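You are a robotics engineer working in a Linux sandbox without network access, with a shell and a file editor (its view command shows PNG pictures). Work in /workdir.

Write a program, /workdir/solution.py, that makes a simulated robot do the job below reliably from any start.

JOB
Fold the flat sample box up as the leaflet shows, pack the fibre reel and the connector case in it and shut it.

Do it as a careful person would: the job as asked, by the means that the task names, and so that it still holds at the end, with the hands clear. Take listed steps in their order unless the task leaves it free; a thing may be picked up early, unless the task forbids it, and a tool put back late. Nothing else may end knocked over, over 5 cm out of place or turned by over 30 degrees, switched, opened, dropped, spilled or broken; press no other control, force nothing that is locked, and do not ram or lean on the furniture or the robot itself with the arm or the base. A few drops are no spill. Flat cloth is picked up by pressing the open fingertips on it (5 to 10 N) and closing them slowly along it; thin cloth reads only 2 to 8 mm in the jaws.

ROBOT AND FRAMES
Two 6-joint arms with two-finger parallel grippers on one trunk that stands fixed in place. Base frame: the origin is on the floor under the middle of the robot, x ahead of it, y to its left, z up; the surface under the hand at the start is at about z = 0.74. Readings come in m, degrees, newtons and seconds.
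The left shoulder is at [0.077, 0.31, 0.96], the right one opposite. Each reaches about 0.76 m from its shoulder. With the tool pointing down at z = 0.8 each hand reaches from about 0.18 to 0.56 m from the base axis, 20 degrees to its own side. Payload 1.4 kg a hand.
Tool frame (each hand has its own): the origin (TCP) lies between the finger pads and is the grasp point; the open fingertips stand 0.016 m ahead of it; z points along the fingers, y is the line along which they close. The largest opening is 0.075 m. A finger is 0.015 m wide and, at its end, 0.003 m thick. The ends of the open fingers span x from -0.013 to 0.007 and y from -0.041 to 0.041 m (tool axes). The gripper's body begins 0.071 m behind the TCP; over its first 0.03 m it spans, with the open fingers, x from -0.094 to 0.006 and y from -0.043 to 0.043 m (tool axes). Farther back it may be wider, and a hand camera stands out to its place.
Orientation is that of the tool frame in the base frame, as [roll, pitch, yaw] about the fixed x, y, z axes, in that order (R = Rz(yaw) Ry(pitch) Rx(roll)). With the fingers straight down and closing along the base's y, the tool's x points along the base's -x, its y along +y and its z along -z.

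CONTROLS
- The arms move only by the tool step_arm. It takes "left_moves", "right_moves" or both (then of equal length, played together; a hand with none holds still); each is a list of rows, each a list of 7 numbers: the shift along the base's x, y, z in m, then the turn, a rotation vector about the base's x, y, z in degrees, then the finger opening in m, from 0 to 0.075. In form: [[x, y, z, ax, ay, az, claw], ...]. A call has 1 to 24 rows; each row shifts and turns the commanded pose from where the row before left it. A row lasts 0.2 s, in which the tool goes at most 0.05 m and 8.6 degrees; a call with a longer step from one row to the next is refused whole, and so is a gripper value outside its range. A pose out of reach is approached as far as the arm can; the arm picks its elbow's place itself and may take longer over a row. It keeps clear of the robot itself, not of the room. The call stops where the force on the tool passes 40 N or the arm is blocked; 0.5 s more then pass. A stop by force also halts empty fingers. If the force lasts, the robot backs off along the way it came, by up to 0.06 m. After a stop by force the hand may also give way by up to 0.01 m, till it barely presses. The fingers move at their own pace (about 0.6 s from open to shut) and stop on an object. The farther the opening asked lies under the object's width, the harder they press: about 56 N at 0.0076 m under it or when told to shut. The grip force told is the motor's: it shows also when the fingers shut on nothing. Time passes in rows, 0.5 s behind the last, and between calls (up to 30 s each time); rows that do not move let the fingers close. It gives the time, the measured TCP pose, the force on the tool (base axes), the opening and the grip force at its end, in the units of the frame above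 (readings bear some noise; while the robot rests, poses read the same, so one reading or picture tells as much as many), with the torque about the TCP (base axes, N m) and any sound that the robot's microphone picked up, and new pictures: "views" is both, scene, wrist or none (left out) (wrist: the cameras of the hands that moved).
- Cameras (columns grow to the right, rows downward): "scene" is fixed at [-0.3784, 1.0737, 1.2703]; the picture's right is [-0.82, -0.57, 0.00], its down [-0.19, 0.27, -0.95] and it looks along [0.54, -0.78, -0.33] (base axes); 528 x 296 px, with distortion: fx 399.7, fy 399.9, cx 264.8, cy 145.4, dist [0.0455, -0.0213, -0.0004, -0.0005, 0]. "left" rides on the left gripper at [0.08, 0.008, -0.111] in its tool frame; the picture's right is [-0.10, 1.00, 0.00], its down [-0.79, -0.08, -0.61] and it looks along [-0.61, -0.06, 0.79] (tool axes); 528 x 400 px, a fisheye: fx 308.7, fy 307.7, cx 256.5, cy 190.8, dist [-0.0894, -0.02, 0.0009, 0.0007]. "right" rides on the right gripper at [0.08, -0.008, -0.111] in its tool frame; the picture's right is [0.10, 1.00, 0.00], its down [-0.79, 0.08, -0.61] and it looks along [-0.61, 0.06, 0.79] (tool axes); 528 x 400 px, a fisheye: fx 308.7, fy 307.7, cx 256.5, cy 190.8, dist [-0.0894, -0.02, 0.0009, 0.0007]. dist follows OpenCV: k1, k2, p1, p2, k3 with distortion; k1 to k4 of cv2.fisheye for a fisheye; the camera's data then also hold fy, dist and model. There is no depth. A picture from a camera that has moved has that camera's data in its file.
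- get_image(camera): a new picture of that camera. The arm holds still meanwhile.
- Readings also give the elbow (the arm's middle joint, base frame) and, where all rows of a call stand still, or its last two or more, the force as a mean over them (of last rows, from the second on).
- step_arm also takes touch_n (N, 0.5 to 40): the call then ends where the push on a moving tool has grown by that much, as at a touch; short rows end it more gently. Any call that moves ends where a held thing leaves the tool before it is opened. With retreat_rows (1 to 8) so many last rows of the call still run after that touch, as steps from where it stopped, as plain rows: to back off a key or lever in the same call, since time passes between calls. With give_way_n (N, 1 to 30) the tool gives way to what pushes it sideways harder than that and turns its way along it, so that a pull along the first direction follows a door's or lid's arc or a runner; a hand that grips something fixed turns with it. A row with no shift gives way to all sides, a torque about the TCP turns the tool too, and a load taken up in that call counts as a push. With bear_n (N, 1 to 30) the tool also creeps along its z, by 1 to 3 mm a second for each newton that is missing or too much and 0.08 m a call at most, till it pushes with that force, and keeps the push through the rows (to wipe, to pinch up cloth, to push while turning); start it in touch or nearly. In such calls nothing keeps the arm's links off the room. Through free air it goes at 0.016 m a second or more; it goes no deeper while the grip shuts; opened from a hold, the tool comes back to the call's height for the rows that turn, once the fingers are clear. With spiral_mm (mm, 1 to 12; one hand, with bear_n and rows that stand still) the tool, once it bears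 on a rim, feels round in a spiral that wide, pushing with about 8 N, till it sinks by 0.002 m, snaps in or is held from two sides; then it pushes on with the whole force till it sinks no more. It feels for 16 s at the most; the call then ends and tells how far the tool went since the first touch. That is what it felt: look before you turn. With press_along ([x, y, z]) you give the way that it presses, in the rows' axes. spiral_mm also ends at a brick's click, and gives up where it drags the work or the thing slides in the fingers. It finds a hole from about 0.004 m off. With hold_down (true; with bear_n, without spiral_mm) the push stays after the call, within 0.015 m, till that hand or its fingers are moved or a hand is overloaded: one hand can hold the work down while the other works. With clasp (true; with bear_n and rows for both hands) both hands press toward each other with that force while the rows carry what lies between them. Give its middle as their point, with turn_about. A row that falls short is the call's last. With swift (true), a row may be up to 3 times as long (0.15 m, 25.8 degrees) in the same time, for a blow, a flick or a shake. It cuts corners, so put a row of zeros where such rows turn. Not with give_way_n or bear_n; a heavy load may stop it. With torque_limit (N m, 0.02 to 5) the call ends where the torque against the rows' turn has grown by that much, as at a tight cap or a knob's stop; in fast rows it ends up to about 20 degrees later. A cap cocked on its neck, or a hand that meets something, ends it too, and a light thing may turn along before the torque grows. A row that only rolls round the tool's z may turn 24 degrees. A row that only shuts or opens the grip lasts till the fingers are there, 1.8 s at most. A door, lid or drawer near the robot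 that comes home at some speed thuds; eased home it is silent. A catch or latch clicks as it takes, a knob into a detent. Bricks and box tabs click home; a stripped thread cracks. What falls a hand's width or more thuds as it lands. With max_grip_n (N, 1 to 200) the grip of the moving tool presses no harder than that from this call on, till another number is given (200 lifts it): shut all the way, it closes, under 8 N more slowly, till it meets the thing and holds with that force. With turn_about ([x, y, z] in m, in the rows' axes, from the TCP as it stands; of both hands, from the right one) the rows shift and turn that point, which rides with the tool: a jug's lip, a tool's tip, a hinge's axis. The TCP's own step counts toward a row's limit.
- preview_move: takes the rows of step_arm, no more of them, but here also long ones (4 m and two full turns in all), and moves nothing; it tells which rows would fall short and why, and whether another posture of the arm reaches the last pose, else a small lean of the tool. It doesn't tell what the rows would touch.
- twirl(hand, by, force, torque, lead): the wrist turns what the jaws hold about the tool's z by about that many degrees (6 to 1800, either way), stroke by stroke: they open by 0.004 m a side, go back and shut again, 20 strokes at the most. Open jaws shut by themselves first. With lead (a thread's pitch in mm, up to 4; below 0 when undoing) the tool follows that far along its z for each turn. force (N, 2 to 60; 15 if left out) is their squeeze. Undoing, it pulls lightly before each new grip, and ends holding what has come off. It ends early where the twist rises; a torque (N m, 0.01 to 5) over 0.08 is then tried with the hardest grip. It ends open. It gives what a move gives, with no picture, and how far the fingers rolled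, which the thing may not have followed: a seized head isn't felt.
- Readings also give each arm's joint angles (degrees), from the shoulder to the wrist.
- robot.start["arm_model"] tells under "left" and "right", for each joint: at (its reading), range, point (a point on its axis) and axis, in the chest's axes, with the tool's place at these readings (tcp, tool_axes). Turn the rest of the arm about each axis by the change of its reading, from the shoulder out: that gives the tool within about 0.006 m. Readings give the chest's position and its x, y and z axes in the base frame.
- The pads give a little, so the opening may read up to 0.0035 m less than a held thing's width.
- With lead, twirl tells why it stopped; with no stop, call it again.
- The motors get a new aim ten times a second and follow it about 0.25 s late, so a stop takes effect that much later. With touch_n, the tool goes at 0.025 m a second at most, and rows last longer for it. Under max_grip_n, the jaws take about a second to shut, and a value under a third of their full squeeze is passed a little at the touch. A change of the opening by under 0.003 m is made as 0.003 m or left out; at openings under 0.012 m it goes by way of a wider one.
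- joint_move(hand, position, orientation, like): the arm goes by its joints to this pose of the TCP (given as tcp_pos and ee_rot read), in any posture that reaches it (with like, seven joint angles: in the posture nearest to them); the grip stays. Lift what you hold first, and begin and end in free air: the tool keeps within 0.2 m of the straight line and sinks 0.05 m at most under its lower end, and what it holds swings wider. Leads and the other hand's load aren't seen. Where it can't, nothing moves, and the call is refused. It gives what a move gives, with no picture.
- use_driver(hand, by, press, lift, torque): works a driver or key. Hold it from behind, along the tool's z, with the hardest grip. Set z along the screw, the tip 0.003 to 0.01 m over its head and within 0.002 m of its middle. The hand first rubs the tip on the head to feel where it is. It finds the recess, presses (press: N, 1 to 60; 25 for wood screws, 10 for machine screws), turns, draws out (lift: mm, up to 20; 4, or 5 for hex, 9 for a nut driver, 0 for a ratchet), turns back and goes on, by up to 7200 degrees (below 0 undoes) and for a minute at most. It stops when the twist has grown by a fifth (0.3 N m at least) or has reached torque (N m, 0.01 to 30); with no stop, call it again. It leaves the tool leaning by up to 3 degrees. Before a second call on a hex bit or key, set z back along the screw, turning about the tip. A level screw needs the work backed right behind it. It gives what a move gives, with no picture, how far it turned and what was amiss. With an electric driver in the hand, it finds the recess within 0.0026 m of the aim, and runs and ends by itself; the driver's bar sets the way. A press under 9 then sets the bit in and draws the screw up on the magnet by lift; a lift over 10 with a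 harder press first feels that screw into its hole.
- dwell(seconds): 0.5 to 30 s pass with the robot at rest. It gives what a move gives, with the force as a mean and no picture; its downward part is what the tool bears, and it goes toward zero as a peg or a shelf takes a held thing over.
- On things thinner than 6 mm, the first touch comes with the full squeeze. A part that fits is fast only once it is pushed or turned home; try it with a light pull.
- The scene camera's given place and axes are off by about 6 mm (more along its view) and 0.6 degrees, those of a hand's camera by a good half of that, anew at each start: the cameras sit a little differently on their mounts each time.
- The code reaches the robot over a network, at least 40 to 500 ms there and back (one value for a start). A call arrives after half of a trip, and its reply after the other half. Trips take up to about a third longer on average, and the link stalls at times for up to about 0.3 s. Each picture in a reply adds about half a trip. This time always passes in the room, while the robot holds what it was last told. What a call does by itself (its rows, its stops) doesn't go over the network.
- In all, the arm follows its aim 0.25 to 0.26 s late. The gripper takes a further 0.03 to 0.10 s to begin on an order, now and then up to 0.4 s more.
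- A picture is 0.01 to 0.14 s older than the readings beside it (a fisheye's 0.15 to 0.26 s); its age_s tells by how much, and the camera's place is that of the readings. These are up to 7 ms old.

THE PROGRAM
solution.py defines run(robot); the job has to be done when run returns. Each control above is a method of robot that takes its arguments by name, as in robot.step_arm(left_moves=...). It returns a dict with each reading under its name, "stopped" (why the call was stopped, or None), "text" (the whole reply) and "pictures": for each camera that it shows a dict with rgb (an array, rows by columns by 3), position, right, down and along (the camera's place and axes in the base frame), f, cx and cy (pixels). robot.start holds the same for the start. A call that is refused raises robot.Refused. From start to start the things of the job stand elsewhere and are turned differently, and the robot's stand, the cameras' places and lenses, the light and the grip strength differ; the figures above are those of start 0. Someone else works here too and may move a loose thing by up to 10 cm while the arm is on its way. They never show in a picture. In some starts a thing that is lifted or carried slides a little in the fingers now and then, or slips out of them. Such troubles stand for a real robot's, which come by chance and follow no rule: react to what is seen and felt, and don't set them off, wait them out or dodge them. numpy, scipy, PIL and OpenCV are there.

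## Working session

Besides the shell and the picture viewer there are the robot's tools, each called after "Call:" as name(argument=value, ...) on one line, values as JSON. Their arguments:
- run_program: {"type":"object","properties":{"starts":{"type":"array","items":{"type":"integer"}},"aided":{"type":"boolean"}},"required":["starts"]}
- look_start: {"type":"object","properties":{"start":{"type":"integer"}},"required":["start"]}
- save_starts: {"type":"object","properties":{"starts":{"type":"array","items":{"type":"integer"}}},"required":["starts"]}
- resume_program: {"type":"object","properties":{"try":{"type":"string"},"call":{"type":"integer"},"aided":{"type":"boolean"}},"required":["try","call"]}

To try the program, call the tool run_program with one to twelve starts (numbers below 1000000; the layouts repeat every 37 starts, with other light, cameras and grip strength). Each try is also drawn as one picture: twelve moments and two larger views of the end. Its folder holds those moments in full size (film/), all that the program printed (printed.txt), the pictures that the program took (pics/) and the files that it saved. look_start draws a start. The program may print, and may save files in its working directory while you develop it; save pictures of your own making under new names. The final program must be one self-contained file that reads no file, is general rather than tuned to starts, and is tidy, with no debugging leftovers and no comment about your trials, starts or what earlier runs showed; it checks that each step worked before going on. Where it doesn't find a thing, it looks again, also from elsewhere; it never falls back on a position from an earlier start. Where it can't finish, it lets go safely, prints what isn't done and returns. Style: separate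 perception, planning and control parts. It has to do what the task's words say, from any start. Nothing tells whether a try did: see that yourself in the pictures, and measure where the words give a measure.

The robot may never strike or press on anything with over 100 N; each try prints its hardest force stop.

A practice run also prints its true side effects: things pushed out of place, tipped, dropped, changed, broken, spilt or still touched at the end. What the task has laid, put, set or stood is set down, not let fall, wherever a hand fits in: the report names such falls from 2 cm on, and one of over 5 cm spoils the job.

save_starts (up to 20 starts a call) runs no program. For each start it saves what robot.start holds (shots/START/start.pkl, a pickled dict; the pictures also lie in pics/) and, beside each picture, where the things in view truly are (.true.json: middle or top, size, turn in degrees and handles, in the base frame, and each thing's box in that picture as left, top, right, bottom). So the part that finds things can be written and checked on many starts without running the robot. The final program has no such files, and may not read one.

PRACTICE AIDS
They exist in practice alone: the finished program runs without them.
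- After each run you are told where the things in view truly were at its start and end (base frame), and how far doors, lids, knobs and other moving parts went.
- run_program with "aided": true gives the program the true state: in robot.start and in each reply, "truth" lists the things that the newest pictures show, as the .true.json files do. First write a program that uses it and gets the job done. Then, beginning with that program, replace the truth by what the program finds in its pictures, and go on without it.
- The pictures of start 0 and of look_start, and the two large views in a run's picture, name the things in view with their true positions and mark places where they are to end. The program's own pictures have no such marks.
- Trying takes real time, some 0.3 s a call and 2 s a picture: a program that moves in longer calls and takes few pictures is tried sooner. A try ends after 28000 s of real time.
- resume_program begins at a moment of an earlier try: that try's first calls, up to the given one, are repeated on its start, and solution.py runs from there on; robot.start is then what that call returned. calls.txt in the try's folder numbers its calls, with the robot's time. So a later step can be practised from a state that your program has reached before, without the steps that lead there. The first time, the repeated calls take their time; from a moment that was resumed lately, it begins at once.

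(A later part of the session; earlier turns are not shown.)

```bash
cd /workdir && cat src/00_head.py src/10_arm.py src/20_box.py
```

```text
"""Fold the flat sample box, pack the fibre reel and the connector case, and shut the lid.

Parts: geometry, models of the arm and of the box, perception, calibration, control,
planning, and the job itself. Lengths are in metres, poses are 4x4 matrices.
"""
import cv2
import numpy as np
from scipy.ndimage import map_coordinates
from scipy.optimize import least_squares
from scipy.spatial.transform import Rotation

HANDS = ("left", "right")
TABLE_Z = 0.74
inv = np.linalg.inv
norm = np.linalg.norm


class Trouble(Exception):
    """A step of the job could not be done."""


# ---------------------------------------------------------------------------
# Geometry
# ---------------------------------------------------------------------------

def turn(axis, angle):
    """Rotation matrix about a unit axis, angle in radians."""
    x, y, z = axis
    k = np.array([[0.0, -z, y], [z, 0.0, -x], [-y, x, 0.0]])
    return np.eye(3) + np.sin(angle) * k + (1 - np.cos(angle)) * k @ k


def rx(degrees):
    return turn((1, 0, 0), np.radians(degrees))


def ry(degrees):
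    return turn((0, 1, 0), np.radians(degrees))


def rz(degrees):
    return turn((0, 0, 1), np.radians(degrees))


def frame(position=(0, 0, 0), rotation=np.eye(3)):
    pose = np.eye(4)
    pose[:3, :3] = rotation
    pose[:3, 3] = position
    return pose


def hinge(point, axis, angle):
    """Motion that turns about the line through point along axis."""
    rotation = turn(axis, angle)
    return frame(np.asarray(point) - rotation @ point, rotation)


def apply(pose, points):
    return np.asarray(points, float) @ pose[:3, :3].T + pose[:3, 3]


def from_vector(v):
    """Pose from a shift and a rotation vector."""
    angle = norm(v[3:6])
    return frame(v[:3], turn(np.asarray(v[3:6]) / angle, angle) if angle > 1e-12 else np.eye(3))


def rotation_vector(rotation):
    return Rotation.from_matrix(rotation[:3, :3]).as_rotvec()


def to_vector(pose):
    return np.r_[pose[:3, 3], rotation_vector(pose)]


def blend(a, b, t):
    """Pose at the share t of the straight way from a to b."""
    swing = from_vector(np.r_[0, 0, 0, t * rotation_vector(b[:3, :3] @ a[:3, :3].T)])
    return frame(a[:3, 3] + t * (b[:3, 3] - a[:3, 3]), swing[:3, :3] @ a[:3, :3])


def on_table(x, y, yaw):
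    return frame((x, y, TABLE_Z), turn((0, 0, 1), yaw))


def heading(pose):
    return np.arctan2(pose[1, 0], pose[0, 0])


def wrap(angle):
    return (angle + np.pi) % (2 * np.pi) - np.pi


# ---------------------------------------------------------------------------
# Model of the arm (given for the left one; the right one is its mirror image)
# ---------------------------------------------------------------------------

JOINT_AXES = np.array([[0, 0, -1], [0, 1, 0], [0, 1, 0], [0, 1, 0], [-1, 0, 0], [0, 1, 0]], float)
JOINT_POINTS = np.array([[0.06, 0.3, 0.92], [0.08, 0.3, 0.96], [0.08, 0.3, 1.224],
                         [0.02, 0.3, 1.469], [0.02, 0.3, 1.543], [0.02, 0.3, 1.543]])
JOINT_RANGES = np.radians([[-148, 173], [-88, 118], [2, 175], [-88, 88], [2, 178], [-118, 118]])
TOOL_AT_ZERO = frame((0.064, 0.1337, 1.543), rx(90))
MIRROR = np.diag([1.0, -1.0, 1.0, 1.0])
JOINT_STIFFNESS = np.array([80.0, 80, 80, 10, 10, 10])
FRICTION_BAND = np.radians([0.42, 1.4, 0.9, 0.8, 0.72, 0.82])
GEAR_PLAY = np.radians([0.25, 0.1, 0.04, 0.12, 0.2, 0.25])
TIP = 0.016
OPEN = 0.075


def sided(hand, pose):
    return pose if hand == "left" else MIRROR @ pose @ MIRROR


def link_motions(q):
    motions, motion = [], np.eye(4)
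    for point, axis, angle in zip(JOINT_POINTS, JOINT_AXES, q):
        motion = motion @ hinge(point, axis, angle)
        motions.append(motion)
    return motions


def forward(hand, q):
    return sided(hand, link_motions(q)[-1] @ TOOL_AT_ZERO)


def jacobian(hand, q):
    """Shift of the TCP and turn of the tool for each joint, as a 6x6 matrix."""
    motions = link_motions(q)
    tcp = (motions[-1] @ TOOL_AT_ZERO)[:3, 3]
    columns = []
    for motion, point, axis in zip(motions, JOINT_POINTS, JOINT_AXES):
        axis = motion[:3, :3] @ axis
        columns.append(np.r_[np.cross(axis, tcp - apply(motion, point)), axis])
    return (np.array(columns) * ((1,) * 6 if hand == "left" else (1, -1, 1, -1, 1, -1))).T


def inverse(hand, pose):
    """Joint angles for a tool pose, or None if it is too far away."""
    pose = sided(hand, pose)
    x, _, z, tcp = pose[:3].T
    wrist = tcp - 0.044 * x - 0.1663 * z - (0.06, 0.3, 0.96)
    azimuth = np.arctan2(wrist[1], wrist[0])
    out = np.array([np.cos(azimuth), np.sin(azimuth), 0])
    pitch = np.arctan2(z @ out, z[2]) % (2 * np.pi)
    reach, height = wrist @ out - 0.02 - 0.074 * np.sin(pitch), wrist[2] - 0.074 * np.cos(pitch)
    upper, fore = 0.264, np.hypot(0.06, 0.245)
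    cosine = (reach ** 2 + height ** 2 - upper ** 2 - fore ** 2) / (2 * upper * fore)
    if abs(cosine) > 1:
        return None
    bend = np.arccos(cosine)
    shoulder = np.arctan2(reach, height) - np.arctan2(fore * np.sin(bend), upper + fore * cosine)
    elbow = bend + np.arctan2(0.06, 0.245)
    swing = np.arccos(np.clip(z[0] * out[1] - z[1] * out[0], -1, 1))
    q = np.array([-azimuth, shoulder, elbow, pitch - shoulder - elbow, swing, 0.0])
    q[5] = -heading(forward("left", q).T[:3, :3] @ pose[:3, :3])
    return q


def joint_room(q):
    """Least distance of any joint from its end, in degrees; negative if out of reach."""
    if q is None:
        return -90.0
    stretch = q[2] - np.radians(20)
    return np.degrees(min((q - JOINT_RANGES[:, 0]).min(), (JOINT_RANGES[:, 1] - q).min(), stretch))


class ArmModel:
    """Where the tool truly is for given motor angles: a shifted base and joint zeros."""

    SPREAD = np.r_[0.012, 0.008, 0.006, 0.005, 0.008, 0.002, np.radians([0.4, 0.5, 0.5, 2.5, 2, 2.5])]

    def __init__(self, hand, errors=np.zeros(12)):
        self.hand, self.errors = hand, errors
        foot = sided(hand, frame(JOINT_POINTS[0]))
        self.base = foot @ from_vector(errors[:6]) @ inv(foot)

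    def tool(self, q):
        return self.base @ forward(self.hand, q + self.errors[6:])

    def joints(self, pose):
        q = inverse(self.hand, inv(self.base) @ pose)
        return None if q is None else q - self.errors[6:]


# ---------------------------------------------------------------------------
# Model of the box. Box frame: origin on the table under the middle of the floor panel,
# y toward the lid, z up. A sign s (+1 or -1) names the side toward +x or -x.
# ---------------------------------------------------------------------------

CARD = 0.003
HALF_X, HALF_Y, WALL = 0.0865, 0.0765, 0.043
EAR_Y, LID_Y, FLAP_Y, WING_X, TUCK = 0.0731, 0.1196, 0.2626, 0.0822, 0.035


def _panels():
    """name: (parent, point on the crease, axis that folds it up, outline in the flat blank)."""
    def both(half):
        return half + [(-x, y) for x, y in half[::-1]]

    table = {
        "floor": (None, (0, 0), (1, 0, 0), both([(86.5, -76.5), (86.5, 76.5)])),
        "front": ("floor", (0, -76.5), (-1, 0, 0), both([(87.5, -119.5), (87.5, -76.5)])),
        "rim": ("front", (0, -119.5), (-1, 0, 0), both([(84, -126.3), (84, -119.5)])),
        "inner": ("rim", (0, -126.3), (-1, 0, 0), both(
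            [(29, -168), (31, -170.8), (63, -170.8), (65, -168), (81.3, -168), (83.5, -126.3)])),
        "back": ("floor", (0, 76.5), (1, 0, 0), both([(86.5, 76.5), (86.5, 119.6)])),
        "lid": ("back", (0, 119.6), (1, 0, 0), both([(82.2, 119.6), (82.2, 262.6)])),
        "flap": ("lid", (0, 262.6), (1, 0, 0), both([(78.5, 262.6), (65, 297.5)])),
    }
    for s in (1, -1):
        def put(name, parent, point, axis, outline):
            table[name, s] = (parent, (s * point[0], point[1]), axis,
                              [(s * x, y) for x, y in outline][::s])
        put("side", "floor", (86.5, 0), (0, -s, 0),
            [(86.5, -73.1), (129.5, -73.1), (129.5, 73.1), (86.5, 73.1)])
        put("front ear", ("side", s), (108, -73.1), (-1, 0, 0),
            [(89.5, -129), (117, -129), (127.5, -107), (127.5, -73.1), (89.5, -73.1)])
        put("back ear", ("side", s), (108, 73.1), (1, 0, 0),
            [(89.5, 73.1), (127.5, 73.1), (127.5, 103), (117, 124), (89.5, 124)])
        put("wing", "lid", (82.2, 190), (0, -s, 0),
            [(82.2, 124), (92, 129), (102, 138), (110.5, 149.5), (117.2, 163), (117.2, 243.5),
             (82.2, 256)])
    return {name: (parent, np.r_[np.array(point) / 1000, CARD / 2], axis, np.array(outline) / 1000)
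            for name, (parent, point, axis, outline) in table.items()}


PANELS = _panels()


def panel_poses(folds):
    """Motion of each panel from the flat blank, for crease angles given in degrees."""
    poses = {None: np.eye(4)}
    for name, (parent, point, axis, _) in PANELS.items():
        angle = folds.get(name, 0)
        poses[name] = poses[parent] @ hinge(point, axis, np.radians(angle)) if angle else poses[parent]
    return poses
```

```bash
cd /workdir && cat src/50_ctl.py src/60_plan.py
```

```text
# ---------------------------------------------------------------------------
# Control
# ---------------------------------------------------------------------------

def read_pose(reading, hand):
    rotation = Rotation.from_euler("xyz", reading[hand + "_ee_rot"], degrees=True).as_matrix()
    return frame(reading[hand + "_tcp_pos"], rotation)


class Goal:
    """A tool pose with the finger opening and the force that the tool is to exert there.

    The force is given in base axes; it acts at the point `at` of the tool frame.
    """

    def __init__(self, pose, width=None, force=(0, 0, 0), at=(0, 0, TIP)):
        self.pose, self.width = pose, width
        self.wrench = np.r_[force, np.cross(pose[:3, :3] @ at, force)].astype(float)


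class Servo:
    """One soft arm. Its command leads the aim by what friction and the wanted force take."""

    def __init__(self, hand, reading):
        self.hand = hand
        self.command = read_pose(reading, hand)
        self.width = reading[hand + "_width"]
        self.wrench = np.zeros(6)
        self.leads = np.array([-1, 1])[:, None] * (FRICTION_BAND + GEAR_PLAY)
        self.drag = np.zeros(6)
        self.play = np.zeros(6)
        self.aim = inverse(hand, self.command)
        self.update(reading)

    def update(self, reading):
        q = np.radians(np.delete(reading[self.hand + "_joint angles"], 2))
        finer = inverse(self.hand, read_pose(reading, self.hand))
        if finer is not None and abs(finer - q).max() < 0.004:
            q = (q + finer) / 2
        commanded = inverse(self.hand, self.command)
        if commanded is not None:
            self.strain = commanded - q
            self.play = GEAR_PLAY * np.tanh(2 * np.degrees(self.strain))
        self.q = q - self.play

    def row(self, q, width, wrench):
        """The row that aims the joints at q."""
        low, high = self.leads
        self.drag = np.clip(self.drag + 20 * (q - self.aim) / (high - low), -1, 1)
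        self.aim, self.width, self.wrench = q, width, wrench
        lead = (high + low + self.drag * (high - low)) / 2
        motors = q + lead + jacobian(self.hand, q).T @ wrench / JOINT_STIFFNESS
        target = forward(self.hand, np.clip(motors, *(JOINT_RANGES + (0.01, -0.01)).T))
        shift = target[:3, 3] - self.command[:3, 3]
        swing = np.degrees(rotation_vector(target @ inv(self.command)))
        self.command = target
        return np.r_[shift, swing, width]

    def learn(self):
        """After a move through free air: what the dragged joints miss is missing in their lead."""
        error = np.clip(self.aim - self.q, -0.015, 0.015)
        self.leads += 0.7 * error * [self.drag < -0.99, self.drag > 0.99]
        middle, half = self.leads.mean(0), np.diff(self.leads, axis=0)[0] / 2
        half = np.clip(half, 0.6 * FRICTION_BAND, 1.7 * FRICTION_BAND + GEAR_PLAY)
        self.leads = np.clip(middle, -0.025, 0.025) + np.array([-half, half])


class Rig:
    """Both arms, driven by true tool poses in the base frame."""

    def __init__(self, robot):
        self.robot, self.reading = robot, robot.start
        self.servos = {hand: Servo(hand, robot.start) for hand in HANDS}
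        self.calibration = Calibration()

    def model(self, hand):
        return self.calibration.models[hand]

    def tool(self, hand):
        """Where the tool is."""
        return self.model(hand).tool(self.servos[hand].q)

    def aim(self, hand):
        """Where the tool was last sent."""
        return self.model(hand).tool(self.servos[hand].aim)

    def width(self, hand):
        return self.reading[hand + "_width"]

    def joints(self, hand, pose):
        q = self.model(hand).joints(pose)
        if joint_room(q) < 0:
            raise Trouble(f"the {hand} hand cannot reach {pose[:3, 3].round(3)}")
        return q

    def play(self, tracks, **options):
        """Play lists of (joint angles, opening, wrench), one list a hand, side by side."""
        count = max(len(track) for track in tracks.values())
        rows = {hand: [] for hand in tracks}
        for i in range(count):
            steps = {hand: self.servos[hand].row(*track[min(i, len(track) - 1)])
                     for hand, track in tracks.items()}
            parts = int(max(max(norm(s[:3]) / 0.048, norm(s[3:6]) / 8.3) for s in steps.values())) + 1
            for hand, step in steps.items():
                rows[hand] += [[float(v) for v in (*step[:6] / parts, step[6])]] * parts
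        count = len(next(iter(rows.values())))
        calls = -(-count // 24)
        for first in range(0, count, -(-count // calls)):
            last = first + -(-count // calls)
            self.reading = self.robot.step_arm(
                **{hand + "_moves": moves[first:last] for hand, moves in rows.items()}, **options)
            if self.reading["stopped"]:
                break
        upset = self.reading["stopped"] or "out of reach" in self.reading["text"]
        for hand, servo in self.servos.items():
            if upset and hand in tracks:
                servo.command = read_pose(self.reading, hand)
            servo.update(self.reading)
            if upset and hand in tracks:
                servo.aim, servo.drag, servo.wrench = servo.q, np.zeros(6), np.zeros(6)
        return not upset

    def line(self, hand, goals, step=0.008, degrees=3):
        """Track through goals on straight lines from the present aim; it eases out and rests."""
        servo = self.servos[hand]
        poses, widths, wrenches, marks = [self.aim(hand)], [servo.width], [servo.wrench], [0.0]
        for goal in goals:
            goal = goal if isinstance(goal, Goal) else Goal(goal)
            marks.append(marks[-1] + max(norm(goal.pose[:3, 3] - poses[-1][:3, 3]) / step,
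                                         np.degrees(norm(rotation_vector(goal.pose @ inv(poses[-1])))) / degrees,
                                         norm(goal.wrench[:3] - wrenches[-1][:3]) / 4, 0.3))
            poses.append(goal.pose)
            widths.append(widths[-1] if goal.width is None else goal.width)
            wrenches.append(goal.wrench)
        speeds = np.r_[0.5, np.ones(max(0, int(marks[-1] - 0.5))), 0.6, 0.25]
        track = []
        for at in np.interp(np.cumsum(speeds) * marks[-1] / speeds.sum(), marks, range(len(marks))):
            i = min(int(at), len(marks) - 2)
            t = at - i
            track.append((self.joints(hand, blend(poses[i], poses[i + 1], t)),
                          widths[i] + t * (widths[i + 1] - widths[i]),
                          wrenches[i] + t * (wrenches[i + 1] - wrenches[i])))
        return track + track[-1:]

    def swing(self, hand, pose, width=None):
        """Track to a tool pose by the joints, for long ways through free air."""
        width = self.servos[hand].width if width is None else width
        start, end = self.servos[hand].aim, self.joints(hand, pose)
        rows = int(np.degrees(abs(end - start) / (3, 3, 4, 5, 5, 6)).max()) + 4
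        shares = np.arange(1, rows + 1) / rows
        shares = np.r_[shares * shares * (3 - 2 * shares), 1]
        return [(start + t * (end - start), width, np.zeros(6)) for t in shares]

    def move(self, hand, *goals, step=0.008, degrees=3, **options):
        return self.play({hand: self.line(hand, goals, step, degrees)}, **options)

    def travel(self, hand, pose, width=None):
        return self.play({hand: self.swing(hand, pose, width)})

    def grip(self, hand, width, rows=4, **options):
        servo = self.servos[hand]
        return self.play({hand: [(servo.aim, width, servo.wrench)] * rows}, **options)

    def settle(self, hand, tolerance=0.0012, tries=4):
        """In free air, nudge the joints until the fingertips are where they were sent."""
        servo = self.servos[hand]
        for attempt in range(tries + 1):
            miss = norm(apply(self.aim(hand), (0, 0, TIP)) - apply(self.tool(hand), (0, 0, TIP)))
            error = servo.aim - servo.q
            servo.learn()
            if attempt == tries or miss < tolerance and abs(error).max() < np.radians(0.6):
                return miss
            wrong = abs(error) > np.radians([0.12, 0.12, 0.14, 0.18, 0.22, 0.4])
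            servo.drag = np.where(wrong, np.sign(error), 0.8 * servo.drag)
            self.grip(hand, servo.width, rows=3)

    def look(self, hand):
        """A new picture from a hand's camera, placed by the calibration."""
        picture = Picture(self.robot.get_image(camera=hand)["pictures"][hand])
        if hand in self.calibration.mounts:
            picture.pose = self.tool(hand) @ self.calibration.mounts[hand]
        return picture


# ---------------------------------------------------------------------------
# Planning
# ---------------------------------------------------------------------------

def stance(camera_side, lean=0, roll=0):
    """Tool orientation, fingers down. camera_side is the heading of the tool's x in degrees;
    lean tips the hand toward its camera, roll toward its +y finger."""
    return rz(camera_side) @ rx(180) @ ry(-lean) @ rx(roll)


def touching(point, rotation, finger=0, width=OPEN):
    """Tool pose that puts a fingertip (+1, -1, or 0 for their middle) on a point."""
    return frame(np.asarray(point) - rotation @ (0, finger * width / 2, TIP), rotation)
```

```bash
cd /workdir && cat dev/h.py dev/ex.py
```

```text
import sys,os,glob,pickle,time,traceback
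import numpy as np
import sol
from sol import *
np.set_printoptions(suppress=True,linewidth=200,precision=4)
SHORT={'left side':'sL','right side':'sR','left front ear':'feL','right front ear':'feR','left back ear':'beL','right back ear':'beR','front wall':'fr','wall top':'rim','inner wall':'in','back wall':'bk','lid':'lid','lid flap':'flap','left lid wing':'wL','right lid wing':'wR'}
class Spy:
    def __init__(s,robot): s.r=robot;s.start=robot.start;s.Refused=robot.Refused;s.n=0;s.log=[];s.last=robot.start;s.truth={};s.note(robot.start)
    def note(s,r):
        s.fresh={t['name']:t for t in r.get('truth',[])};s.truth.update(s.fresh)
    def __getattr__(s,name):
        def call(**kw):
            r=getattr(s.r,name)(**kw);s.n+=1;s.note(r)
            if 'left_tcp_pos' in r and name!='preview_move': s.last=r
            rig=getattr(s,'__dict__').get('rig')
            s.log.append((s.n,name,kw,{k:v for k,v in r.items() if k!='pictures' or True},{h:(v.aim.copy(),v.q.copy(),rig.model(h).errors.copy(),v.play.copy()) for h,v in rig.servos.items()} if rig else None))
            if r.get('stopped') or ('out of reach' in r.get('text','') and name!='preview_move'): print('  !!',s.n,r.get('stopped'),[l[:260] for l in r['text'].split('\n') if 'out of reach' in l])
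            for k in r:
                if 'sound' in k or 'heard' in k: print('  ~~',s.n,k,r[k])
            return r
        return call
SPY=None
def st(label=''):
    T=SPY.fresh;o=[f"{SHORT[n[16:]]}={t['now']:.0f}" for n,t in sorted(T.items()) if n[16:] in SHORT and abs(t['now'])>.6]
    b=T.get('flat sample box')
    print(f'[{SPY.n}] {label}:',' '.join(o),'|',(b['centre'],b['yaw'],b['tilt']) if b else '',flush=True)
def truebox():
    import common;return common.boxpose(SPY.fresh if 'flat sample box' in SPY.fresh else SPY.truth)
def ck(obj,label):
    rig=obj if isinstance(obj,Rig) else obj.rig
    r=rig.robot;rig.robot=None
    pickle.dump((SPY.n,SPY.last['time_s'],SPY.last['left_tcp_pos'],SPY.last['right_tcp_pos'],obj,SPY.truth),open(f'ck_{label}.pkl','wb'));rig.robot=r
    print(f'CK {label} call {SPY.n}',flush=True)
def begin(robot):
    global SPY
    SPY=Spy(robot)
    if robot.start['time_s']==0: return SPY,None,None
    for f in sorted(glob.glob('/workdir/runs/*/ck_*.pkl'),reverse=True):
        try: n,t,l,r,obj,T=pickle.load(open(f,'rb'))
        except Exception: continue
        if 'left_tcp_pos' in robot.start and abs(t-robot.start['time_s'])<3 and np.allclose(l,robot.start['left_tcp_pos'],atol=3e-4) and np.allclose(r,robot.start['right_tcp_pos'],atol=3e-4):
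            SPY.n=n;SPY.truth={**T,**SPY.truth};rig=obj if isinstance(obj,Rig) else obj.rig;rig.robot=SPY;SPY.rig=rig
            print('resumed',f[14:]);return SPY,obj,os.path.basename(f)[3:-4]
    raise SystemExit('no checkpoint')
def finish(): pickle.dump(SPY.log,open('log.pkl','wb'))
def snap(*cams):
    for c in cams or('scene',): SPY.get_image(camera=c)
from h import *
import h as H
def calib(rig,hands=HANDS):
    P={k:Picture(v) for k,v in rig.robot.start['pictures'].items()}
    cal=rig.calibration
    for h in HANDS: cal.mounts[h]=find_camera_mount([P[h]],inv(read_pose(rig.reading,h))@P[h].told)
    b,sc=search_blank(list(P.values()));cal.new_place(b)
    rig.travel('right',frame((.3,-.35,.95),stance(180)))
    for h,s in(('left',1),('right',-1)):
        for (x,y,z),c,l,r in [((.36,.10,.93),150,-10,0),((.36,.06,.85),110,0,0),((.33,-.04,.83),170,10,20),((.40,.0,.85),80,-10,-15),((.30,.1,.82),120,20,-20)]:
            T=frame((x,y*s+.03,z),stance(c*s,l,r*s))
            if joint_room(rig.model(h).joints(T))<4: print('skip');continue
            rig.travel(h,T);n=rig.robot.n;m0=miss(rig,h);m=rig.settle(h);n=rig.robot.n-n;p=rig.look(h);f=fit_blank(p,search_blank([p],cal.place())[0])
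            if f is None: print(h,'nofit');continue
            e=to_vector(inv(cal.place()@f[0]@inv(cal.mounts[h]))@rig.tool(h))*1000
            cal.add(h,rig.servos[h].q,*f);w=cal.solve();print(h,'settle',m0,n,round(m*1000,1),'pred err',e.round(1),'worst',round(w,1))
        rig.travel(h,frame((.32,.36*s,.92),stance(180*s)))
        print(np.degrees(rig.servos[h].leads).round(2))
    print(to_vector(inv(truebox())@cal.place())*1000)
def miss(rig,h): return ((apply(rig.tool(h),(0,0,TIP))-apply(rig.aim(h),(0,0,TIP)))*1000).round(1)
def tip(rig,h,B,f=0):
    return (apply(inv(B)@rig.tool(h),(0,f*rig.width(h)/2,TIP))*1000).round(1)
def tips(rig,h,B): return f"{tip(rig,h,B,-1)}{tip(rig,h,B,1)} w={rig.width(h)*1000:.1f} g={rig.reading[h+'_grip_force']} e={np.degrees(rig.servos[h].strain).round(1)}"
def ang(name): return H.SPY.truth['flat sample box '+name]['now']
def offset(rig): rig.off=rig.calibration.place()@inv(truebox())
def boxnow(rig): return rig.off@truebox()
def span(L,d,th,ph):
    t,p=np.radians([th,ph]);c=CARD/2
    if th-ph>90: return (c+d*np.sin(t)+c*np.cos(t))/np.sin(t-p)
    return (d+L*np.cos(t)+c*np.sin(t))*np.cos(p)+(L*np.sin(t)-c-c*np.cos(t))*np.sin(p)
def lift(rig,h,C,L,cam,name,steps,lean=4,yaw=15,press=15,grip=7,open_=OPEN,gap=.005,deg=1.5,r0=-3.2):
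    fi=1 if cam>0 else -1;R0=stance(cam-fi*yaw,lean,-fi*0);K=lambda f,w:np.array([.007,f*w/2,TIP])
    R0=turn(R0[:,0]*(1,1,0)/norm(R0[:2,0]),np.radians(r0*fi))@R0
    R=lambda a,b:ry(a)@rx(b*fi)@R0
    put=lambda p,r,k:C@frame(np.array(p)-r@k,r)
    P=lambda z:put((-L-gap,0,z),R(0,0),K(-fi,open_))
    rig.travel(h,P(.03),open_);rig.move(h,P(.008),step=.005);rig.settle(h,.0015,3)
    rig.move(h,P(0.001),Goal(P(0.001),force=(0,0,-press),at=K(0,0)),step=.003)
    rig.grip(h,L-.003,rows=6,max_grip_n=grip);o=[f'w={rig.width(h)*1000:.1f}']
    p=apply(inv(C)@rig.tool(h),K(fi,rig.width(h)));p[2]=.003
    for a in steps:
        w=rig.width(h)
        rig.move(h,Goal(put(p,R(*a),K(fi,w)),force=(0,0,-press),at=K(fi,w)),degrees=deg)
        o.append(f"{a}:{ang(name):.0f}/{rig.width(h)*1000:.1f}/{rig.reading[h+'_grip_force']:.0f}")
        if ang(name)<1: break
    rig.grip(h,OPEN);rig.move(h,Goal(rig.aim(h)),Goal(frame((0,0,.04))@rig.aim(h)))
    print(f'lift {name} lean {lean} yaw {yaw}',*o,'->',ang(name))
def bend(rig,h,C,L,cam,name,th1,d=.028,top=30,lean=4,press=12,hold=0):
    th0=ang(name);fi=1 if cam>0 else -1;R=lambda p:ry(p)@stance(cam,lean);dz=.007*np.sin(np.radians(lean))
    d=min(d,OPEN-.005-span(L,0,th0,0));w0=min(OPEN,span(L,d,th0,0)+.008)
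    G=lambda z,p,w,F=0:Goal(C@touching((d,0,z+dz),R(p),fi,w),w,(0,0,-F),(.005,fi*w/2,TIP))
    rig.travel(h,G(.06,2,w0).pose,w0);rig.move(h,G(.011,2,w0),step=.008);rig.settle(h)
    rig.move(h,G(.003,2,w0),G(.003,2,w0,press),step=.003);goals=[]
    for th in np.linspace(th0,th1,10):
        p=np.clip(2+(th-th0)*.6,2,top);goals.append(G(.003,p,max(span(L,d,th,p),.004),press))
    rig.move(h,*goals,degrees=2.5,step=.002,max_grip_n=12);rig.grip(h,goals[-1].width,rows=2)
    o=f"bend {name} {th0:.0f}->{th1}: got {ang(name):.0f} w {goals[-1].width*1000:.1f}/{rig.width(h)*1000:.1f} g {rig.reading[h+'_grip_force']} d {d*1000:.0f}/{tip(rig,h,C,fi)[0]}"
    if hold: rig.robot.dwell(seconds=hold)
    rig.move(h,G(.003,top*.6,.06,press),G(.003,top*.3,OPEN,press),step=.004);a=ang(name);rig.move(h,G(.003,top*.3,OPEN),G(.07,top*.3,OPEN))
    print(o,'->',a,ang(name))
def crease(B,which,s=1,along=0):
    p,a={'side':((s*HALF_X,along),90+90*s),'wing':((s*WING_X,.2+along),90+90*s),'flap':((along,FLAP_Y),-90),'inner':((along,-.1229),90)}[which]
    return B@frame((*p,0),rz(a))
```

```bash
cd /workdir && cat src/30_see.py src/40_cal.py
```

```text
# ---------------------------------------------------------------------------
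# Perception
# ---------------------------------------------------------------------------

class Picture:
    """A camera picture with its lens model and the colour maps that the finders use."""

    def __init__(self, data):
        self.data, self.rgb = data, np.asarray(data["rgb"])
        u, _, v = np.linalg.svd(np.array([data["right"], data["down"], data["along"]], float).T)
        self.told = frame(data["position"], u @ v)
        self.pose = self.told
        self.focal = np.array([data["f"], data["fy"]])
        self.centre = np.array([data["cx"], data["cy"]])
        colour = cv2.GaussianBlur(self.rgb.astype(np.float32), (0, 0), 0.6)
        self.grey = colour.mean(-1)
        self.warmth = (colour[..., 0] - colour[..., 2]) / (colour.sum(-1) + 20)

    def project(self, points):
        """Pixels of points given in the camera's frame."""
        x, y, z = np.moveaxis(np.asarray(points, float), -1, 0)
        k = self.data["dist"]
        if self.data["model"] == "fisheye":
            radius = np.hypot(x, y) + 1e-12
            angle = np.minimum(np.arctan2(radius, z), 1.35)
            a = angle ** 2
            scale = angle * (1 + a * (k[0] + a * (k[1] + a * (k[2] + a * k[3])))) / radius
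        else:
            z = np.maximum(z, 1e-3)
            a = np.minimum((x * x + y * y) / z ** 2, 1.5)
            scale = (1 + a * (k[0] + a * (k[1] + a * k[4]))) / z
        return np.stack([x * scale, y * scale], -1) * self.focal + self.centre

    def rays(self, pixels):
        """Unit rays, in the camera's frame, through pixels."""
        xy = (np.asarray(pixels, float) - self.centre) / self.focal
        bent = norm(xy, axis=-1) + 1e-12
        k, r = self.data["dist"], bent
        fisheye = self.data["model"] == "fisheye"
        last = (k[2], k[3]) if fisheye else (k[4], 0)
        for _ in range(12):
            a = r * r
            r = bent / (1 + a * (k[0] + a * (k[1] + a * (last[0] + a * last[1]))))
        angle = r if fisheye else np.arctan(r)
        return np.concatenate([xy * (np.sin(angle) / bent)[..., None], np.cos(angle)[..., None]], -1)

    def pixels(self, points):
        """Pixels of points given in the base frame."""
        return self.project(apply(inv(self.pose), points))

    def on_plane(self, pixels, height):
        rays = self.rays(pixels) @ self.pose[:3, :3].T
        eye = self.pose[:3, 3]
        return eye + rays * ((height - eye[2]) / np.minimum(rays[..., 2], -1e-3))[..., None]

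    def shows(self, pixels, margin=4):
        rows, columns = self.grey.shape
        inside = (pixels > margin).all(-1) & (pixels < (columns - margin, rows - margin)).all(-1)
        if self.data["model"] == "fisheye":
            inside &= norm((pixels - self.centre) / self.focal, axis=-1) < 0.86
        return inside

    @staticmethod
    def sample(image, pixels):
        return map_coordinates(image, [pixels[..., 1], pixels[..., 0]], order=1, mode="nearest")


def along_segments(segments, step=0.004, trim=0.003):
    """Points along segments, with the segments' directions."""
    points, directions = [], []
    for a, b in segments:
        a, b = np.asarray(a, float), np.asarray(b, float)
        length = norm(b - a)
        if length > 2 * trim:
            for distance in np.linspace(trim, length - trim, max(2, int(length / step))):
                points.append(a + (b - a) * distance / length)
                directions.append((b - a) / length)
    return np.array(points), np.array(directions)


def search_across(picture, image, view, points, directions, reach, kind, least):
    """Look across projected model lines for a falling edge or a dark line.

    Returns the pixels found, the normals along which they were sought and a mask of hits.
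    """
    pixels = picture.project(apply(view, points))
    tangents = picture.project(apply(view, points + 0.0005 * directions)) - pixels
    tangents /= norm(tangents, axis=1, keepdims=True) + 1e-12
    normals = tangents[:, ::-1] * (-1, 1)
    half = 10 if kind == "line" else 5
    offsets = np.arange(-4 * reach - half, 4 * reach + half + 1) / 4
    probes = pixels[:, None] + normals[:, None] * offsets[:, None]
    profile = sum(picture.sample(image, probes + side * tangents[:, None]) for side in (-1.2, 0, 1.2)) / 3
    before, after = profile[:, :-2 * half], profile[:, 2 * half:]
    score = (before + after) / 2 - profile[:, half:-half] if kind == "line" else before - after
    best, peak = score.argmax(1), score.max(1)
    hit = picture.shows(pixels) & (peak > least) & (best > 0) & (best < score.shape[1] - 1)
    weight = np.clip(score - 0.7 * peak[:, None], 0, None)
    weight *= abs(np.arange(score.shape[1]) - best[:, None]) < 7
    shift = (weight * offsets[half:-half]).sum(1) / (weight.sum(1) + 1e-12)
    return pixels + normals * shift[:, None], normals, hit


FINGER_OUTLINE = np.array([[7.08, 21.64, -48.11], [6.76, 7.28, -12.74], [6.71, 2.47, 14.7],
                           [5.95, 0, 14.46], [-4.3, 0, 14.42], [-17.4, 0, -0.38],
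                           [-36.35, 1.17, -22.04]]) / 1000


def find_camera_mount(pictures, nominal):
    """Pose of a hand's camera in its tool frame, from the outline of the open fingers."""
    segments = []
    for side in (1, -1):
        corners = ((FINGER_OUTLINE + (0, OPEN / 2, 0)) * (1, side, 1))[::-side]
        segments += zip(corners[:-1], corners[1:])
    points, directions = along_segments(segments, 0.003, 0.001)
    change = np.zeros(6)

    def view(x):
        return inv(nominal @ from_vector(x))

    for reach in (22, 8, 3):
        found = [search_across(p, p.grey, view(change), points, directions, reach, "edge", 15)
                 for p in pictures]

        def misfit(x):
            pixels = pictures[0].project(apply(view(x), points))
            errors = [((pixels - seen) * normals).sum(1) * hit for seen, normals, hit in found]
            return np.r_[np.concatenate(errors) * 10 / reach, x[:3] / 0.005, x[3:] / 0.006]

        change = least_squares(misfit, change, loss="soft_l1", x_scale=0.001).x
    return nominal @ from_vector(change)


def _blank_lines():
    """The flat blank's outer edge and its creases, as points with directions."""
    half = [(0, -168), (29, -168), (31, -170.8), (63, -170.8), (65, -168), (81.3, -168),
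            (83.5, -129), (89.5, -129), (117, -129), (127.5, -107), (127.5, -74), (129.5, -73),
            (129.5, 73), (127.5, 74), (127.5, 103), (117, 124), (89.5, 124), (85, 125.5),
            (92, 129), (102, 138), (110.5, 149.5), (117.2, 163), (117.2, 243.5), (83, 255.7),
            (82.2, 262), (78.5, 262.6), (65, 297.5), (0, 297.5)]
    ring = np.array([(x, y, 3) for x, y in half + [(-x, y) for x, y in half[-2:0:-1]]]) / 1000
    creases = [((-0.078, y), (0.078, y)) for y in (HALF_Y, LID_Y, FLAP_Y)]
    for s in (1, -1):
        creases += [((s * HALF_X, -0.07), (s * HALF_X, 0.07)), ((s * WING_X, 0.13), (s * WING_X, 0.25))]
        creases += [((s * 0.092, y), (s * 0.125, y)) for y in (-EAR_Y, EAR_Y)]
    creases = [[(*end, CARD) for end in crease] for crease in creases]
    return ring, along_segments(zip(ring, np.roll(ring, -1, 0))), along_segments(creases)


BLANK_RING, BLANK_EDGE, BLANK_CREASES = _blank_lines()


def classify(picture):
    """Masks of card and of dark things (the robot), judged against the table's colour."""
    grey, warmth = picture.grey, picture.warmth
    rows, columns = np.mgrid[:grey.shape[0]:4, :grey.shape[1]:4]
    seen = picture.shows(np.stack([columns, rows], -1))
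    bright = np.percentile(grey[::4, ::4][seen], 85)
    plain = warmth[::4, ::4][seen & (grey[::4, ::4] > 0.6 * bright)]
    neutral = min(np.percentile(plain, 15) + 0.01, 0.06)
    red, green, blue = np.moveaxis(cv2.GaussianBlur(picture.rgb.astype(np.float32), (0, 0), 1), -1, 0)
    card = (warmth > neutral + 0.075) & (red - green > 0.12 * (red - blue)) & (grey > 0.2 * bright)
    dark = (grey < 0.45 * bright) & ~card
    return card, cv2.morphologyEx(dark.astype(np.uint8), cv2.MORPH_OPEN, np.ones((5, 5))) > 0


def table_map(pictures, x_range, y_range, cell):
    """Votes on a grid over the table: positive for card, negative for anything else in sight."""
    grid = np.stack(np.meshgrid(np.arange(*x_range, cell), np.arange(*y_range, cell),
                                [TABLE_Z + CARD], indexing="ij"), -1)[:, :, 0]
    votes = np.zeros(grid.shape[:2], np.float32)
    for picture in pictures:
        card, dark = classify(picture)
        pixels = picture.pixels(grid)
        labels = np.where(card, 1, np.where(dark, 0, -1)).astype(np.float32)
        votes += picture.sample(labels, pixels) * picture.shows(pixels)
    return votes


def search_blank(pictures, near=None):
    """Rough pose of the flat blank, anywhere or near a guess, and how well it fits (0 to 1)."""
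    cell, radius = 0.004, 0.32
    if near is None:
        middle, spans, yaws = (0.45, 0.15), (0.25, 0.35), np.radians(np.arange(0, 360, 3))
    else:
        middle, spans = near[:2, 3], (0.06, 0.06)
        yaws = heading(near) + np.radians(np.arange(-12, 13, 1.5))
    ranges = [(m - span - radius, m + span + radius) for m, span in zip(middle, spans)]
    votes = table_map(pictures, *ranges, cell) / len(pictures)
    size, best = int(2 * radius / cell), (-1, None)
    for yaw in yaws:
        shape = np.zeros((size, size), np.uint8)
        ring = (BLANK_RING @ turn((0, 0, 1), yaw).T + radius)[:, 1::-1] / cell
        cv2.fillPoly(shape, [np.round(ring).astype(np.int32)], 1)
        template = shape * np.float32(2) - cv2.dilate(shape, np.ones((9, 9)))
        score = cv2.matchTemplate(votes, template, cv2.TM_CCORR) / abs(template).sum()
        i, j = np.unravel_index(score.argmax(), score.shape)
        if score[i, j] > best[0]:
            best = score[i, j], on_table(ranges[0][0] + i * cell + radius,
                                         ranges[1][0] + j * cell + radius, yaw)
    return best[1], best[0]


def fit_blank(picture, rough):
    """Pose of the camera in the flat blank's frame and the root of its information matrix.

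    Returns None if too little of the blank is seen or it does not fit.
    """
    hidden = cv2.dilate(classify(picture)[1].astype(np.uint8), np.ones((7, 7))).astype(np.float32)
    view = inv(picture.pose) @ rough
    for reach in (12, 9, 6, 4, 3, 2):
        parts = [(BLANK_EDGE, picture.warmth, "edge", 0.035, 0.6)]
        if reach < 5:
            parts.append((BLANK_CREASES, picture.grey, "line", 2.0, 1.0))
        found, sought = [], 0
        for (points, directions), image, kind, least, weight in parts:
            seen, normals, hit = search_across(picture, image, view, points, directions, reach, kind, least)
            free = picture.shows(seen) & (picture.sample(hidden, seen) == 0)
            hit &= free
            sought += free.sum()
            found.append((points[hit], seen[hit], normals[hit] * weight))
        points, seen, normals = (np.concatenate(column) for column in zip(*found))
        if len(points) < 80:
            return None

        def misfit(x):
            return ((picture.project(apply(view @ from_vector(x), points)) - seen) * normals).sum(1)

        fit = least_squares(misfit, np.zeros(6), loss="soft_l1", f_scale=reach / 8, x_scale=0.002)
        view = view @ from_vector(fit.x)
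    if len(points) < 0.7 * sought or np.median(abs(fit.fun)) > 0.4:
        return None
    spread = inv(fit.jac.T @ fit.jac / 1.0 ** 2) + np.diag([0.0004] * 3 + [0.002] * 3) ** 2
    return inv(view), np.linalg.cholesky(inv(spread)).T


# ---------------------------------------------------------------------------
# Calibration: the blank is the target from which both arms learn their errors
# ---------------------------------------------------------------------------

class Calibration:
    """Sightings of the blank by the hand cameras, and the arm errors that explain them."""

    def __init__(self):
        self.models = {hand: ArmModel(hand) for hand in HANDS}
        self.mounts = {}
        self.places = []
        self.sightings = []

    def new_place(self, pose):
        """The blank has been moved to about this pose."""
        self.places.append(np.r_[pose[:2, 3], heading(pose)])

    def place(self):
        return on_table(*self.places[-1])

    def add(self, hand, q, camera_in_blank, weight):
        self.sightings.append((hand, q, len(self.places) - 1, inv(camera_in_blank), weight))

    def solve(self):
        """Fit the errors of both arms and all places of the blank; returns the worst misfit."""
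        def unpack(x):
            models = {hand: ArmModel(hand, x[12 * i:12 * i + 12]) for i, hand in enumerate(HANDS)}
            return models, x[24:].reshape(-1, 3)

        def misfit(x):
            models, places = unpack(x)
            blanks = [inv(on_table(*place)) for place in places]
            errors = [weight @ to_vector(blanks[k] @ models[hand].tool(q) @ self.mounts[hand] @ view)
                      for hand, q, k, view, weight in self.sightings]
            return np.concatenate(errors + [x[:24] / np.tile(ArmModel.SPREAD, 2), (x - start)[24:]])

        start = np.concatenate([self.models[hand].errors for hand in HANDS] + self.places)
        fit = least_squares(misfit, start, loss="soft_l1", f_scale=2, x_scale=0.002, max_nfev=15)
        self.models, places = unpack(fit.x)
        self.places = list(places)
        return abs(fit.fun[:6 * len(self.sightings)]).max()
```

```bash
cd /workdir && cat dev/geo.py dev/v.py dev/common.py dev/lg.py; ls runs; ls runs/017* 
```

```text
"""Offline geometry: hand/arm point clouds, distances and a simple renderer."""
import numpy as np,cv2
from scipy.spatial import ConvexHull,cKDTree
from sol import *
def cyl(a,b,r,n=10):
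    a,b=np.array(a,float),np.array(b,float);d=(b-a)/norm(b-a);u=np.cross(d,[.3,.5,.81]);u/=norm(u);v=np.cross(d,u)
    t=np.linspace(0,2*np.pi,n,endpoint=False);c=r*(np.outer(np.cos(t),u)+np.outer(np.sin(t),v));return np.r_[a+c,b+c]
def boxpts(x,y,z): return np.array([(a,b,c) for a in x for b in y for c in z],float)
F1=np.array([(.007,0,.016),(.007,.003,.016),(-.004,0,.016),(-.004,.003,.016),(.007,0,-.012),(.007,.0075,-.012),(-.027,0,-.012),(-.027,.004,-.012)])
F2=np.array([(.007,0,-.012),(.007,.0075,-.012),(-.027,0,-.012),(-.027,.004,-.012),(.007,.004,-.052),(.007,.024,-.052),(-.06,.004,-.048),(-.06,.024,-.052),(.007,.024,-.062),(-.06,.024,-.062)])
def hand_parts(w):
    P={}
    for s in(1,-1):
        P['tip',s]=(F1+(0,w/2,0))*(1,s,1);P['root',s]=(F2+(0,w/2,0))*(1,s,1)
    P['plate']=boxpts((-.094,.006),(-.045,.045),(-.058,-.095))
    P['barrel']=cyl((-.044,0,-.09),(-.044,0,-.20),.032)
    P['stalk']=cyl((-.02,0,-.125),(.08,0,-.125),.006,5);P['cam']=boxpts((.075,.112),(-.025,.025),(-.106,-.146))
    return P
def arm_parts(hand,T,w):
    P={k:apply(T,v) for k,v in hand_parts(w).items()};q=inverse(hand,T)
    if q is None: return P
    M=link_motions(q);m=np.array([1,1 if hand=='left' else -1,1]);J=JOINT_POINTS
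    P['j5']=apply(M[3],cyl(J[4]+(.035,0,0),J[4]+(-.075,0,0),.032))*m
    P['j4']=apply(M[2],cyl(J[3]+(0,.04,0),J[3]-(0,.04,0),.034))*m
    P['l4']=apply(M[3],cyl(J[3],J[4]+(-.045,0,0),.03))*m
    P['fore']=apply(M[2],cyl(J[2]+(-.05,0,.02),J[3],.036))*m
    P['upper']=apply(M[1],cyl(J[1],J[2],.042))*m
    return P
_c={}
def weights(key,pts,step):
    if key not in _c:
        H=ConvexHull(pts);W=[]
        for tri in H.simplices:
            n=int(max(norm(pts[tri[i]]-pts[tri[i-1]]) for i in range(3))/step)+1
            for i in range(n+1):
                for j in range(n+1-i):
                    w=np.zeros(len(pts));w[tri]=(i/n,j/n,1-(i+j)/n);W.append(w)
        W=np.array(W);_,ix=np.unique((W@pts/step*1.3).round(),axis=0,return_index=True);_c[key]=np.r_[np.eye(len(pts)),W[ix]]
    return _c[key]
def cloud(P):
    C=[weights(k,v,.004 if k[0] in('tip','root') else .012)@v for k,v in P.items()]
    return np.concatenate(C),sum([[k]*len(c) for k,c in zip(P,C)],[])
def gap(PA,PB):
    (a,na),(b,nb)=cloud(PA),cloud(PB);d,i=cKDTree(a).query(b);j=d.argmin();return d[j],na[i[j]],nb[j]
def box_parts(B,folds):
    M=panel_poses(folds);return {k:apply(B@M[k],np.array([(*p,z) for p in v[3] for z in(0,CARD)])) for k,v in PANELS.items()}
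def panel_gaps(P,B,folds):
    """signed distance of the hand cloud to each panel (convex approx.)"""
    c,n=cloud(P);out={}
    for k,v in box_parts(B,folds).items():
        E=ConvexHull(v).equations;d=(c@E[:,:3].T+E[:,3]).max(1);j=d.argmin();out[k]=(d[j],n[j])
    j=c[:,2].argmin();out['table']=(c[j,2]-TABLE_Z,n[j]);return out
def near(P,B,folds,lim=.004): return {k:(round(d*1000,1),n) for k,(d,n) in panel_gaps(P,B,folds).items() if d<lim}
def render(groups,az,el,centre,scale=1300,size=(420,420),text=''):
    """groups: list of (parts,colour); az: direction from which we look"""
    v=rz(az)@ry(-el)@np.array([1.,0,0]);r=rz(az)@np.array([0,1.,0]);u=np.cross(v,r);W,Hh=size
    im=np.full((Hh,W,3),235,np.uint8);Z=np.full((Hh,W),-1e9);yy,xx=np.mgrid[:Hh,:W]
    for P,col in groups:
        for k,pts in P.items():
            H=ConvexHull(pts);S=np.c_[(pts-centre)@r*scale+W/2,-(pts-centre)@u*scale+Hh/2,(pts-centre)@v]
            for tri,e in zip(H.simplices,H.equations):
                f=e[:3]@v
                if f<.01: continue
                s=S[tri];x0,y0=np.maximum(s[:,:2].min(0).astype(int),0);x1,y1=np.minimum(s[:,:2].max(0).astype(int)+2,(W,Hh))
                if x1<=x0 or y1<=y0: continue
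                m=np.zeros((y1-y0,x1-x0),np.uint8);cv2.fillConvexPoly(m,((s[:,:2]-(x0,y0))*16).astype(np.int32),1,8,4)
                z=np.clip(s[0,2]-((xx[y0:y1,x0:x1]-s[0,0])*(e[:3]@r)-(yy[y0:y1,x0:x1]-s[0,1])*(e[:3]@u))/scale/f,s[:,2].min(),s[:,2].max())
                ok=(m>0)&(z>Z[y0:y1,x0:x1]);Z[y0:y1,x0:x1][ok]=z[ok];im[y0:y1,x0:x1][ok]=np.array(col)*(.65+.35*(e[:3]@(.3,.5,.81)))
    im[cv2.Laplacian(np.maximum(Z,-1),cv2.CV_64F)>.006]=30
    cv2.putText(im,text,(3,14),0,.5,(0,0,200),1);return im
def scene(B,folds,hands,views=((180,30),(90,5),(180,89)),centre=None,text='',**kw):
    G=[(box_parts(B,folds),(110,170,215))]+[(arm_parts(h,T,w),(200,130,110) if h=='left' else (120,190,120)) for h,(T,w) in hands.items()]
    c=apply(B,(0,0,.07)) if centre is None else centre
    return np.hstack([render(G,a,e,c,text=text,**kw) for a,e in views])
"""v.py RUN [last N | names...]: montage of a run's pictures to /tmp/v.png"""
import sys,glob,cv2,numpy as np
run=glob.glob(f'/workdir/runs/{int(sys.argv[1]):03d}_*')[0]
a=sys.argv[2:];cam=[x for x in a if x in('left','right','scene','film')];num=[x for x in a if x.lstrip('-').isdigit()];opt=dict(x.split('=') for x in a if '=' in x)
fs=sorted(glob.glob(run+('/film/*.png' if 'film' in cam else '/pics/*.png')))
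if cam and 'film' not in cam: fs=[f for f in fs if any(c in f.split('/')[-1] for c in cam)]
if len(num)==1 and int(num[0])<0: fs=fs[int(num[0]):]
elif num: fs=[fs[int(i)] for i in num]
W=int(opt.get('w',528));n=int(opt.get('n',3));ims=[]
for f in fs:
    im=cv2.imread(f)
    if 'crop' in opt and ('scene' in f or 'film' in f): x0,y0,x1,y1=map(int,opt['crop'].split(','));im=im[y0:y1,x0:x1]
    im=(255*(im/255.)**.8).astype(np.uint8);im=cv2.resize(im,(W,int(im.shape[0]*W/im.shape[1])),interpolation=cv2.INTER_CUBIC)
    cv2.putText(im,f.split('/')[-1][:-4],(3,14),0,.5,(0,0,255),1);ims.append(im)
rows=[]
for i in range(0,len(ims),n):
    r=ims[i:i+n];H=max(x.shape[0] for x in r);r=[np.pad(x,((0,H-x.shape[0]),(0,0),(0,0))) for x in r];r+=[r[0]*0]*(n-len(r));rows.append(np.hstack(r))
cv2.imwrite('/tmp/v.png',np.vstack(rows));print(len(fs),rows[0].shape)
import json,pickle,glob,numpy as np,cv2
from scipy.spatial.transform import Rotation as Rot
from scipy.optimize import least_squares
def truth(s):
    T={}
    for c in ['scene','left','right']:
        for t in json.load(open(f'/workdir/shots/{s}/pics/000_{c}.true.json'))['things']: T[t['name']]=t
    return T
def boxpose(T):
    b=T['flat sample box']; c=np.array(b['centre']); c[2]=0.74
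    a=np.radians(b['yaw'])
    num=0j
    for n,xy in (('lid flap',(0,.2799)),('lid',(0,.1912)),('inner wall',(0,-.1476)),('back wall',(0,.0983)),('front wall',(0,-.0983)),('left side',(-.108,0)),('right side',(.108,0))):
        if 'flat sample box '+n in T:
            d=np.array(T['flat sample box '+n]['centre'])-c; num+=complex(d[0],d[1])*complex(xy[0],-xy[1])
    if abs(num)>0:a=np.angle(num)
    M=np.eye(4);M[:3,:3]=Rot.from_euler('z',a).as_matrix();M[:3,3]=c
    return M
def campose(p):
    R=np.array([p['right'],p['down'],p['along']]).T
    u,_,v=np.linalg.svd(R);M=np.eye(4);M[:3,:3]=u@v;M[:3,3]=p['position'];return M
def proj(p,Pc):
    Pc=np.asarray(Pc,float);k=p['dist']
    if p['model']=='fisheye':
        r=np.hypot(Pc[...,0],Pc[...,1])+1e-12;t=np.arctan2(r,Pc[...,2]);t2=t*t
        s=t*(1+t2*(k[0]+t2*(k[1]+t2*(k[2]+t2*k[3]))))/r
        x,y=Pc[...,0]*s,Pc[...,1]*s
    else:
        a,b=Pc[...,0]/Pc[...,2],Pc[...,1]/Pc[...,2];r2=a*a+b*b;s=1+r2*(k[0]+r2*(k[1]+r2*k[4]))
        x=a*s+2*k[2]*a*b+k[3]*(r2+2*a*a);y=b*s+k[2]*(r2+2*b*b)+2*k[3]*a*b
    return np.stack([p['f']*x+p['cx'],p['fy']*y+p['cy']],-1)
def tr(M,P): return np.asarray(P)@M[:3,:3].T+M[:3,3]
inv=np.linalg.inv
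def se3(v):
    M=np.eye(4);M[:3,:3]=Rot.from_rotvec(v[3:]).as_matrix();M[:3,3]=v[:3];return M
def rectify(p,Mcb,res=0.0005,X=(-.15,.15),Y=(-.19,.32),z=.003):
    xs=np.arange(X[0],X[1],res);ys=np.arange(Y[0],Y[1],res)
    P=np.stack([*np.meshgrid(xs,ys,indexing='ij'),np.full((len(xs),len(ys)),z)],-1)
    uv=proj(p,tr(Mcb,P)).astype(np.float32)
    return cv2.remap(p['rgb'],uv[...,0],uv[...,1],cv2.INTER_CUBIC)
def load(f):
    p=json.load(open(f[:-4]+'.json'));p['rgb']=cv2.imread(f)[...,::-1].copy();return p
def save(f,im): cv2.imwrite(f,np.ascontiguousarray(im[...,::-1]))
def grid(ims,n):
    ims=list(ims)
    while len(ims)%n: ims.append(ims[0]*0)
    return np.vstack([np.hstack(ims[i:i+n]) for i in range(0,len(ims),n)])
def unproj(p,uv):
    uv=np.asarray(uv,float);x=(uv[...,0]-p['cx'])/p['f'];y=(uv[...,1]-p['cy'])/p['fy'];k=p['dist']
    if p['model']=='fisheye':
        d=np.hypot(x,y)+1e-12;t=d.copy()
        for _ in range(12):t2=t*t;t=d/(1+t2*(k[0]+t2*(k[1]+t2*(k[2]+t2*k[3]))))
        return np.stack([x/d*np.sin(t),y/d*np.sin(t),np.cos(t)],-1)
    q=cv2.undistortPoints(np.stack([x,y],-1).reshape(-1,1,2),np.eye(3),np.array(k,float)).reshape(uv.shape)
    v=np.concatenate([q,np.ones(uv.shape[:-1]+(1,))],-1);return v/np.linalg.norm(v,axis=-1,keepdims=True)
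import sys,glob,pickle
L=pickle.load(open(glob.glob(f'/workdir/runs/{int(sys.argv[1]):03d}_*')[0]+'/log.pkl','rb'));h=sys.argv[2]
for n,name,kw,r,s in L:
    if int(sys.argv[3])<=n<=int(sys.argv[4]): print(n,name,r.get('time_s'),*[r.get(h+k) for k in('_tcp_pos','_ee_rot','_force','_moment','_width','_grip_force')])
003_start0
004_start1
004_start18
004_start2
005_start1
006_start1
007_start1
008_start1
009_start1
010_start1
011_start1
012_start1
013_start1
014_start1
015_start1
016_start1
017_start1
calls.txt
film
film.png
log.pkl
printed.txt
solution.py
```

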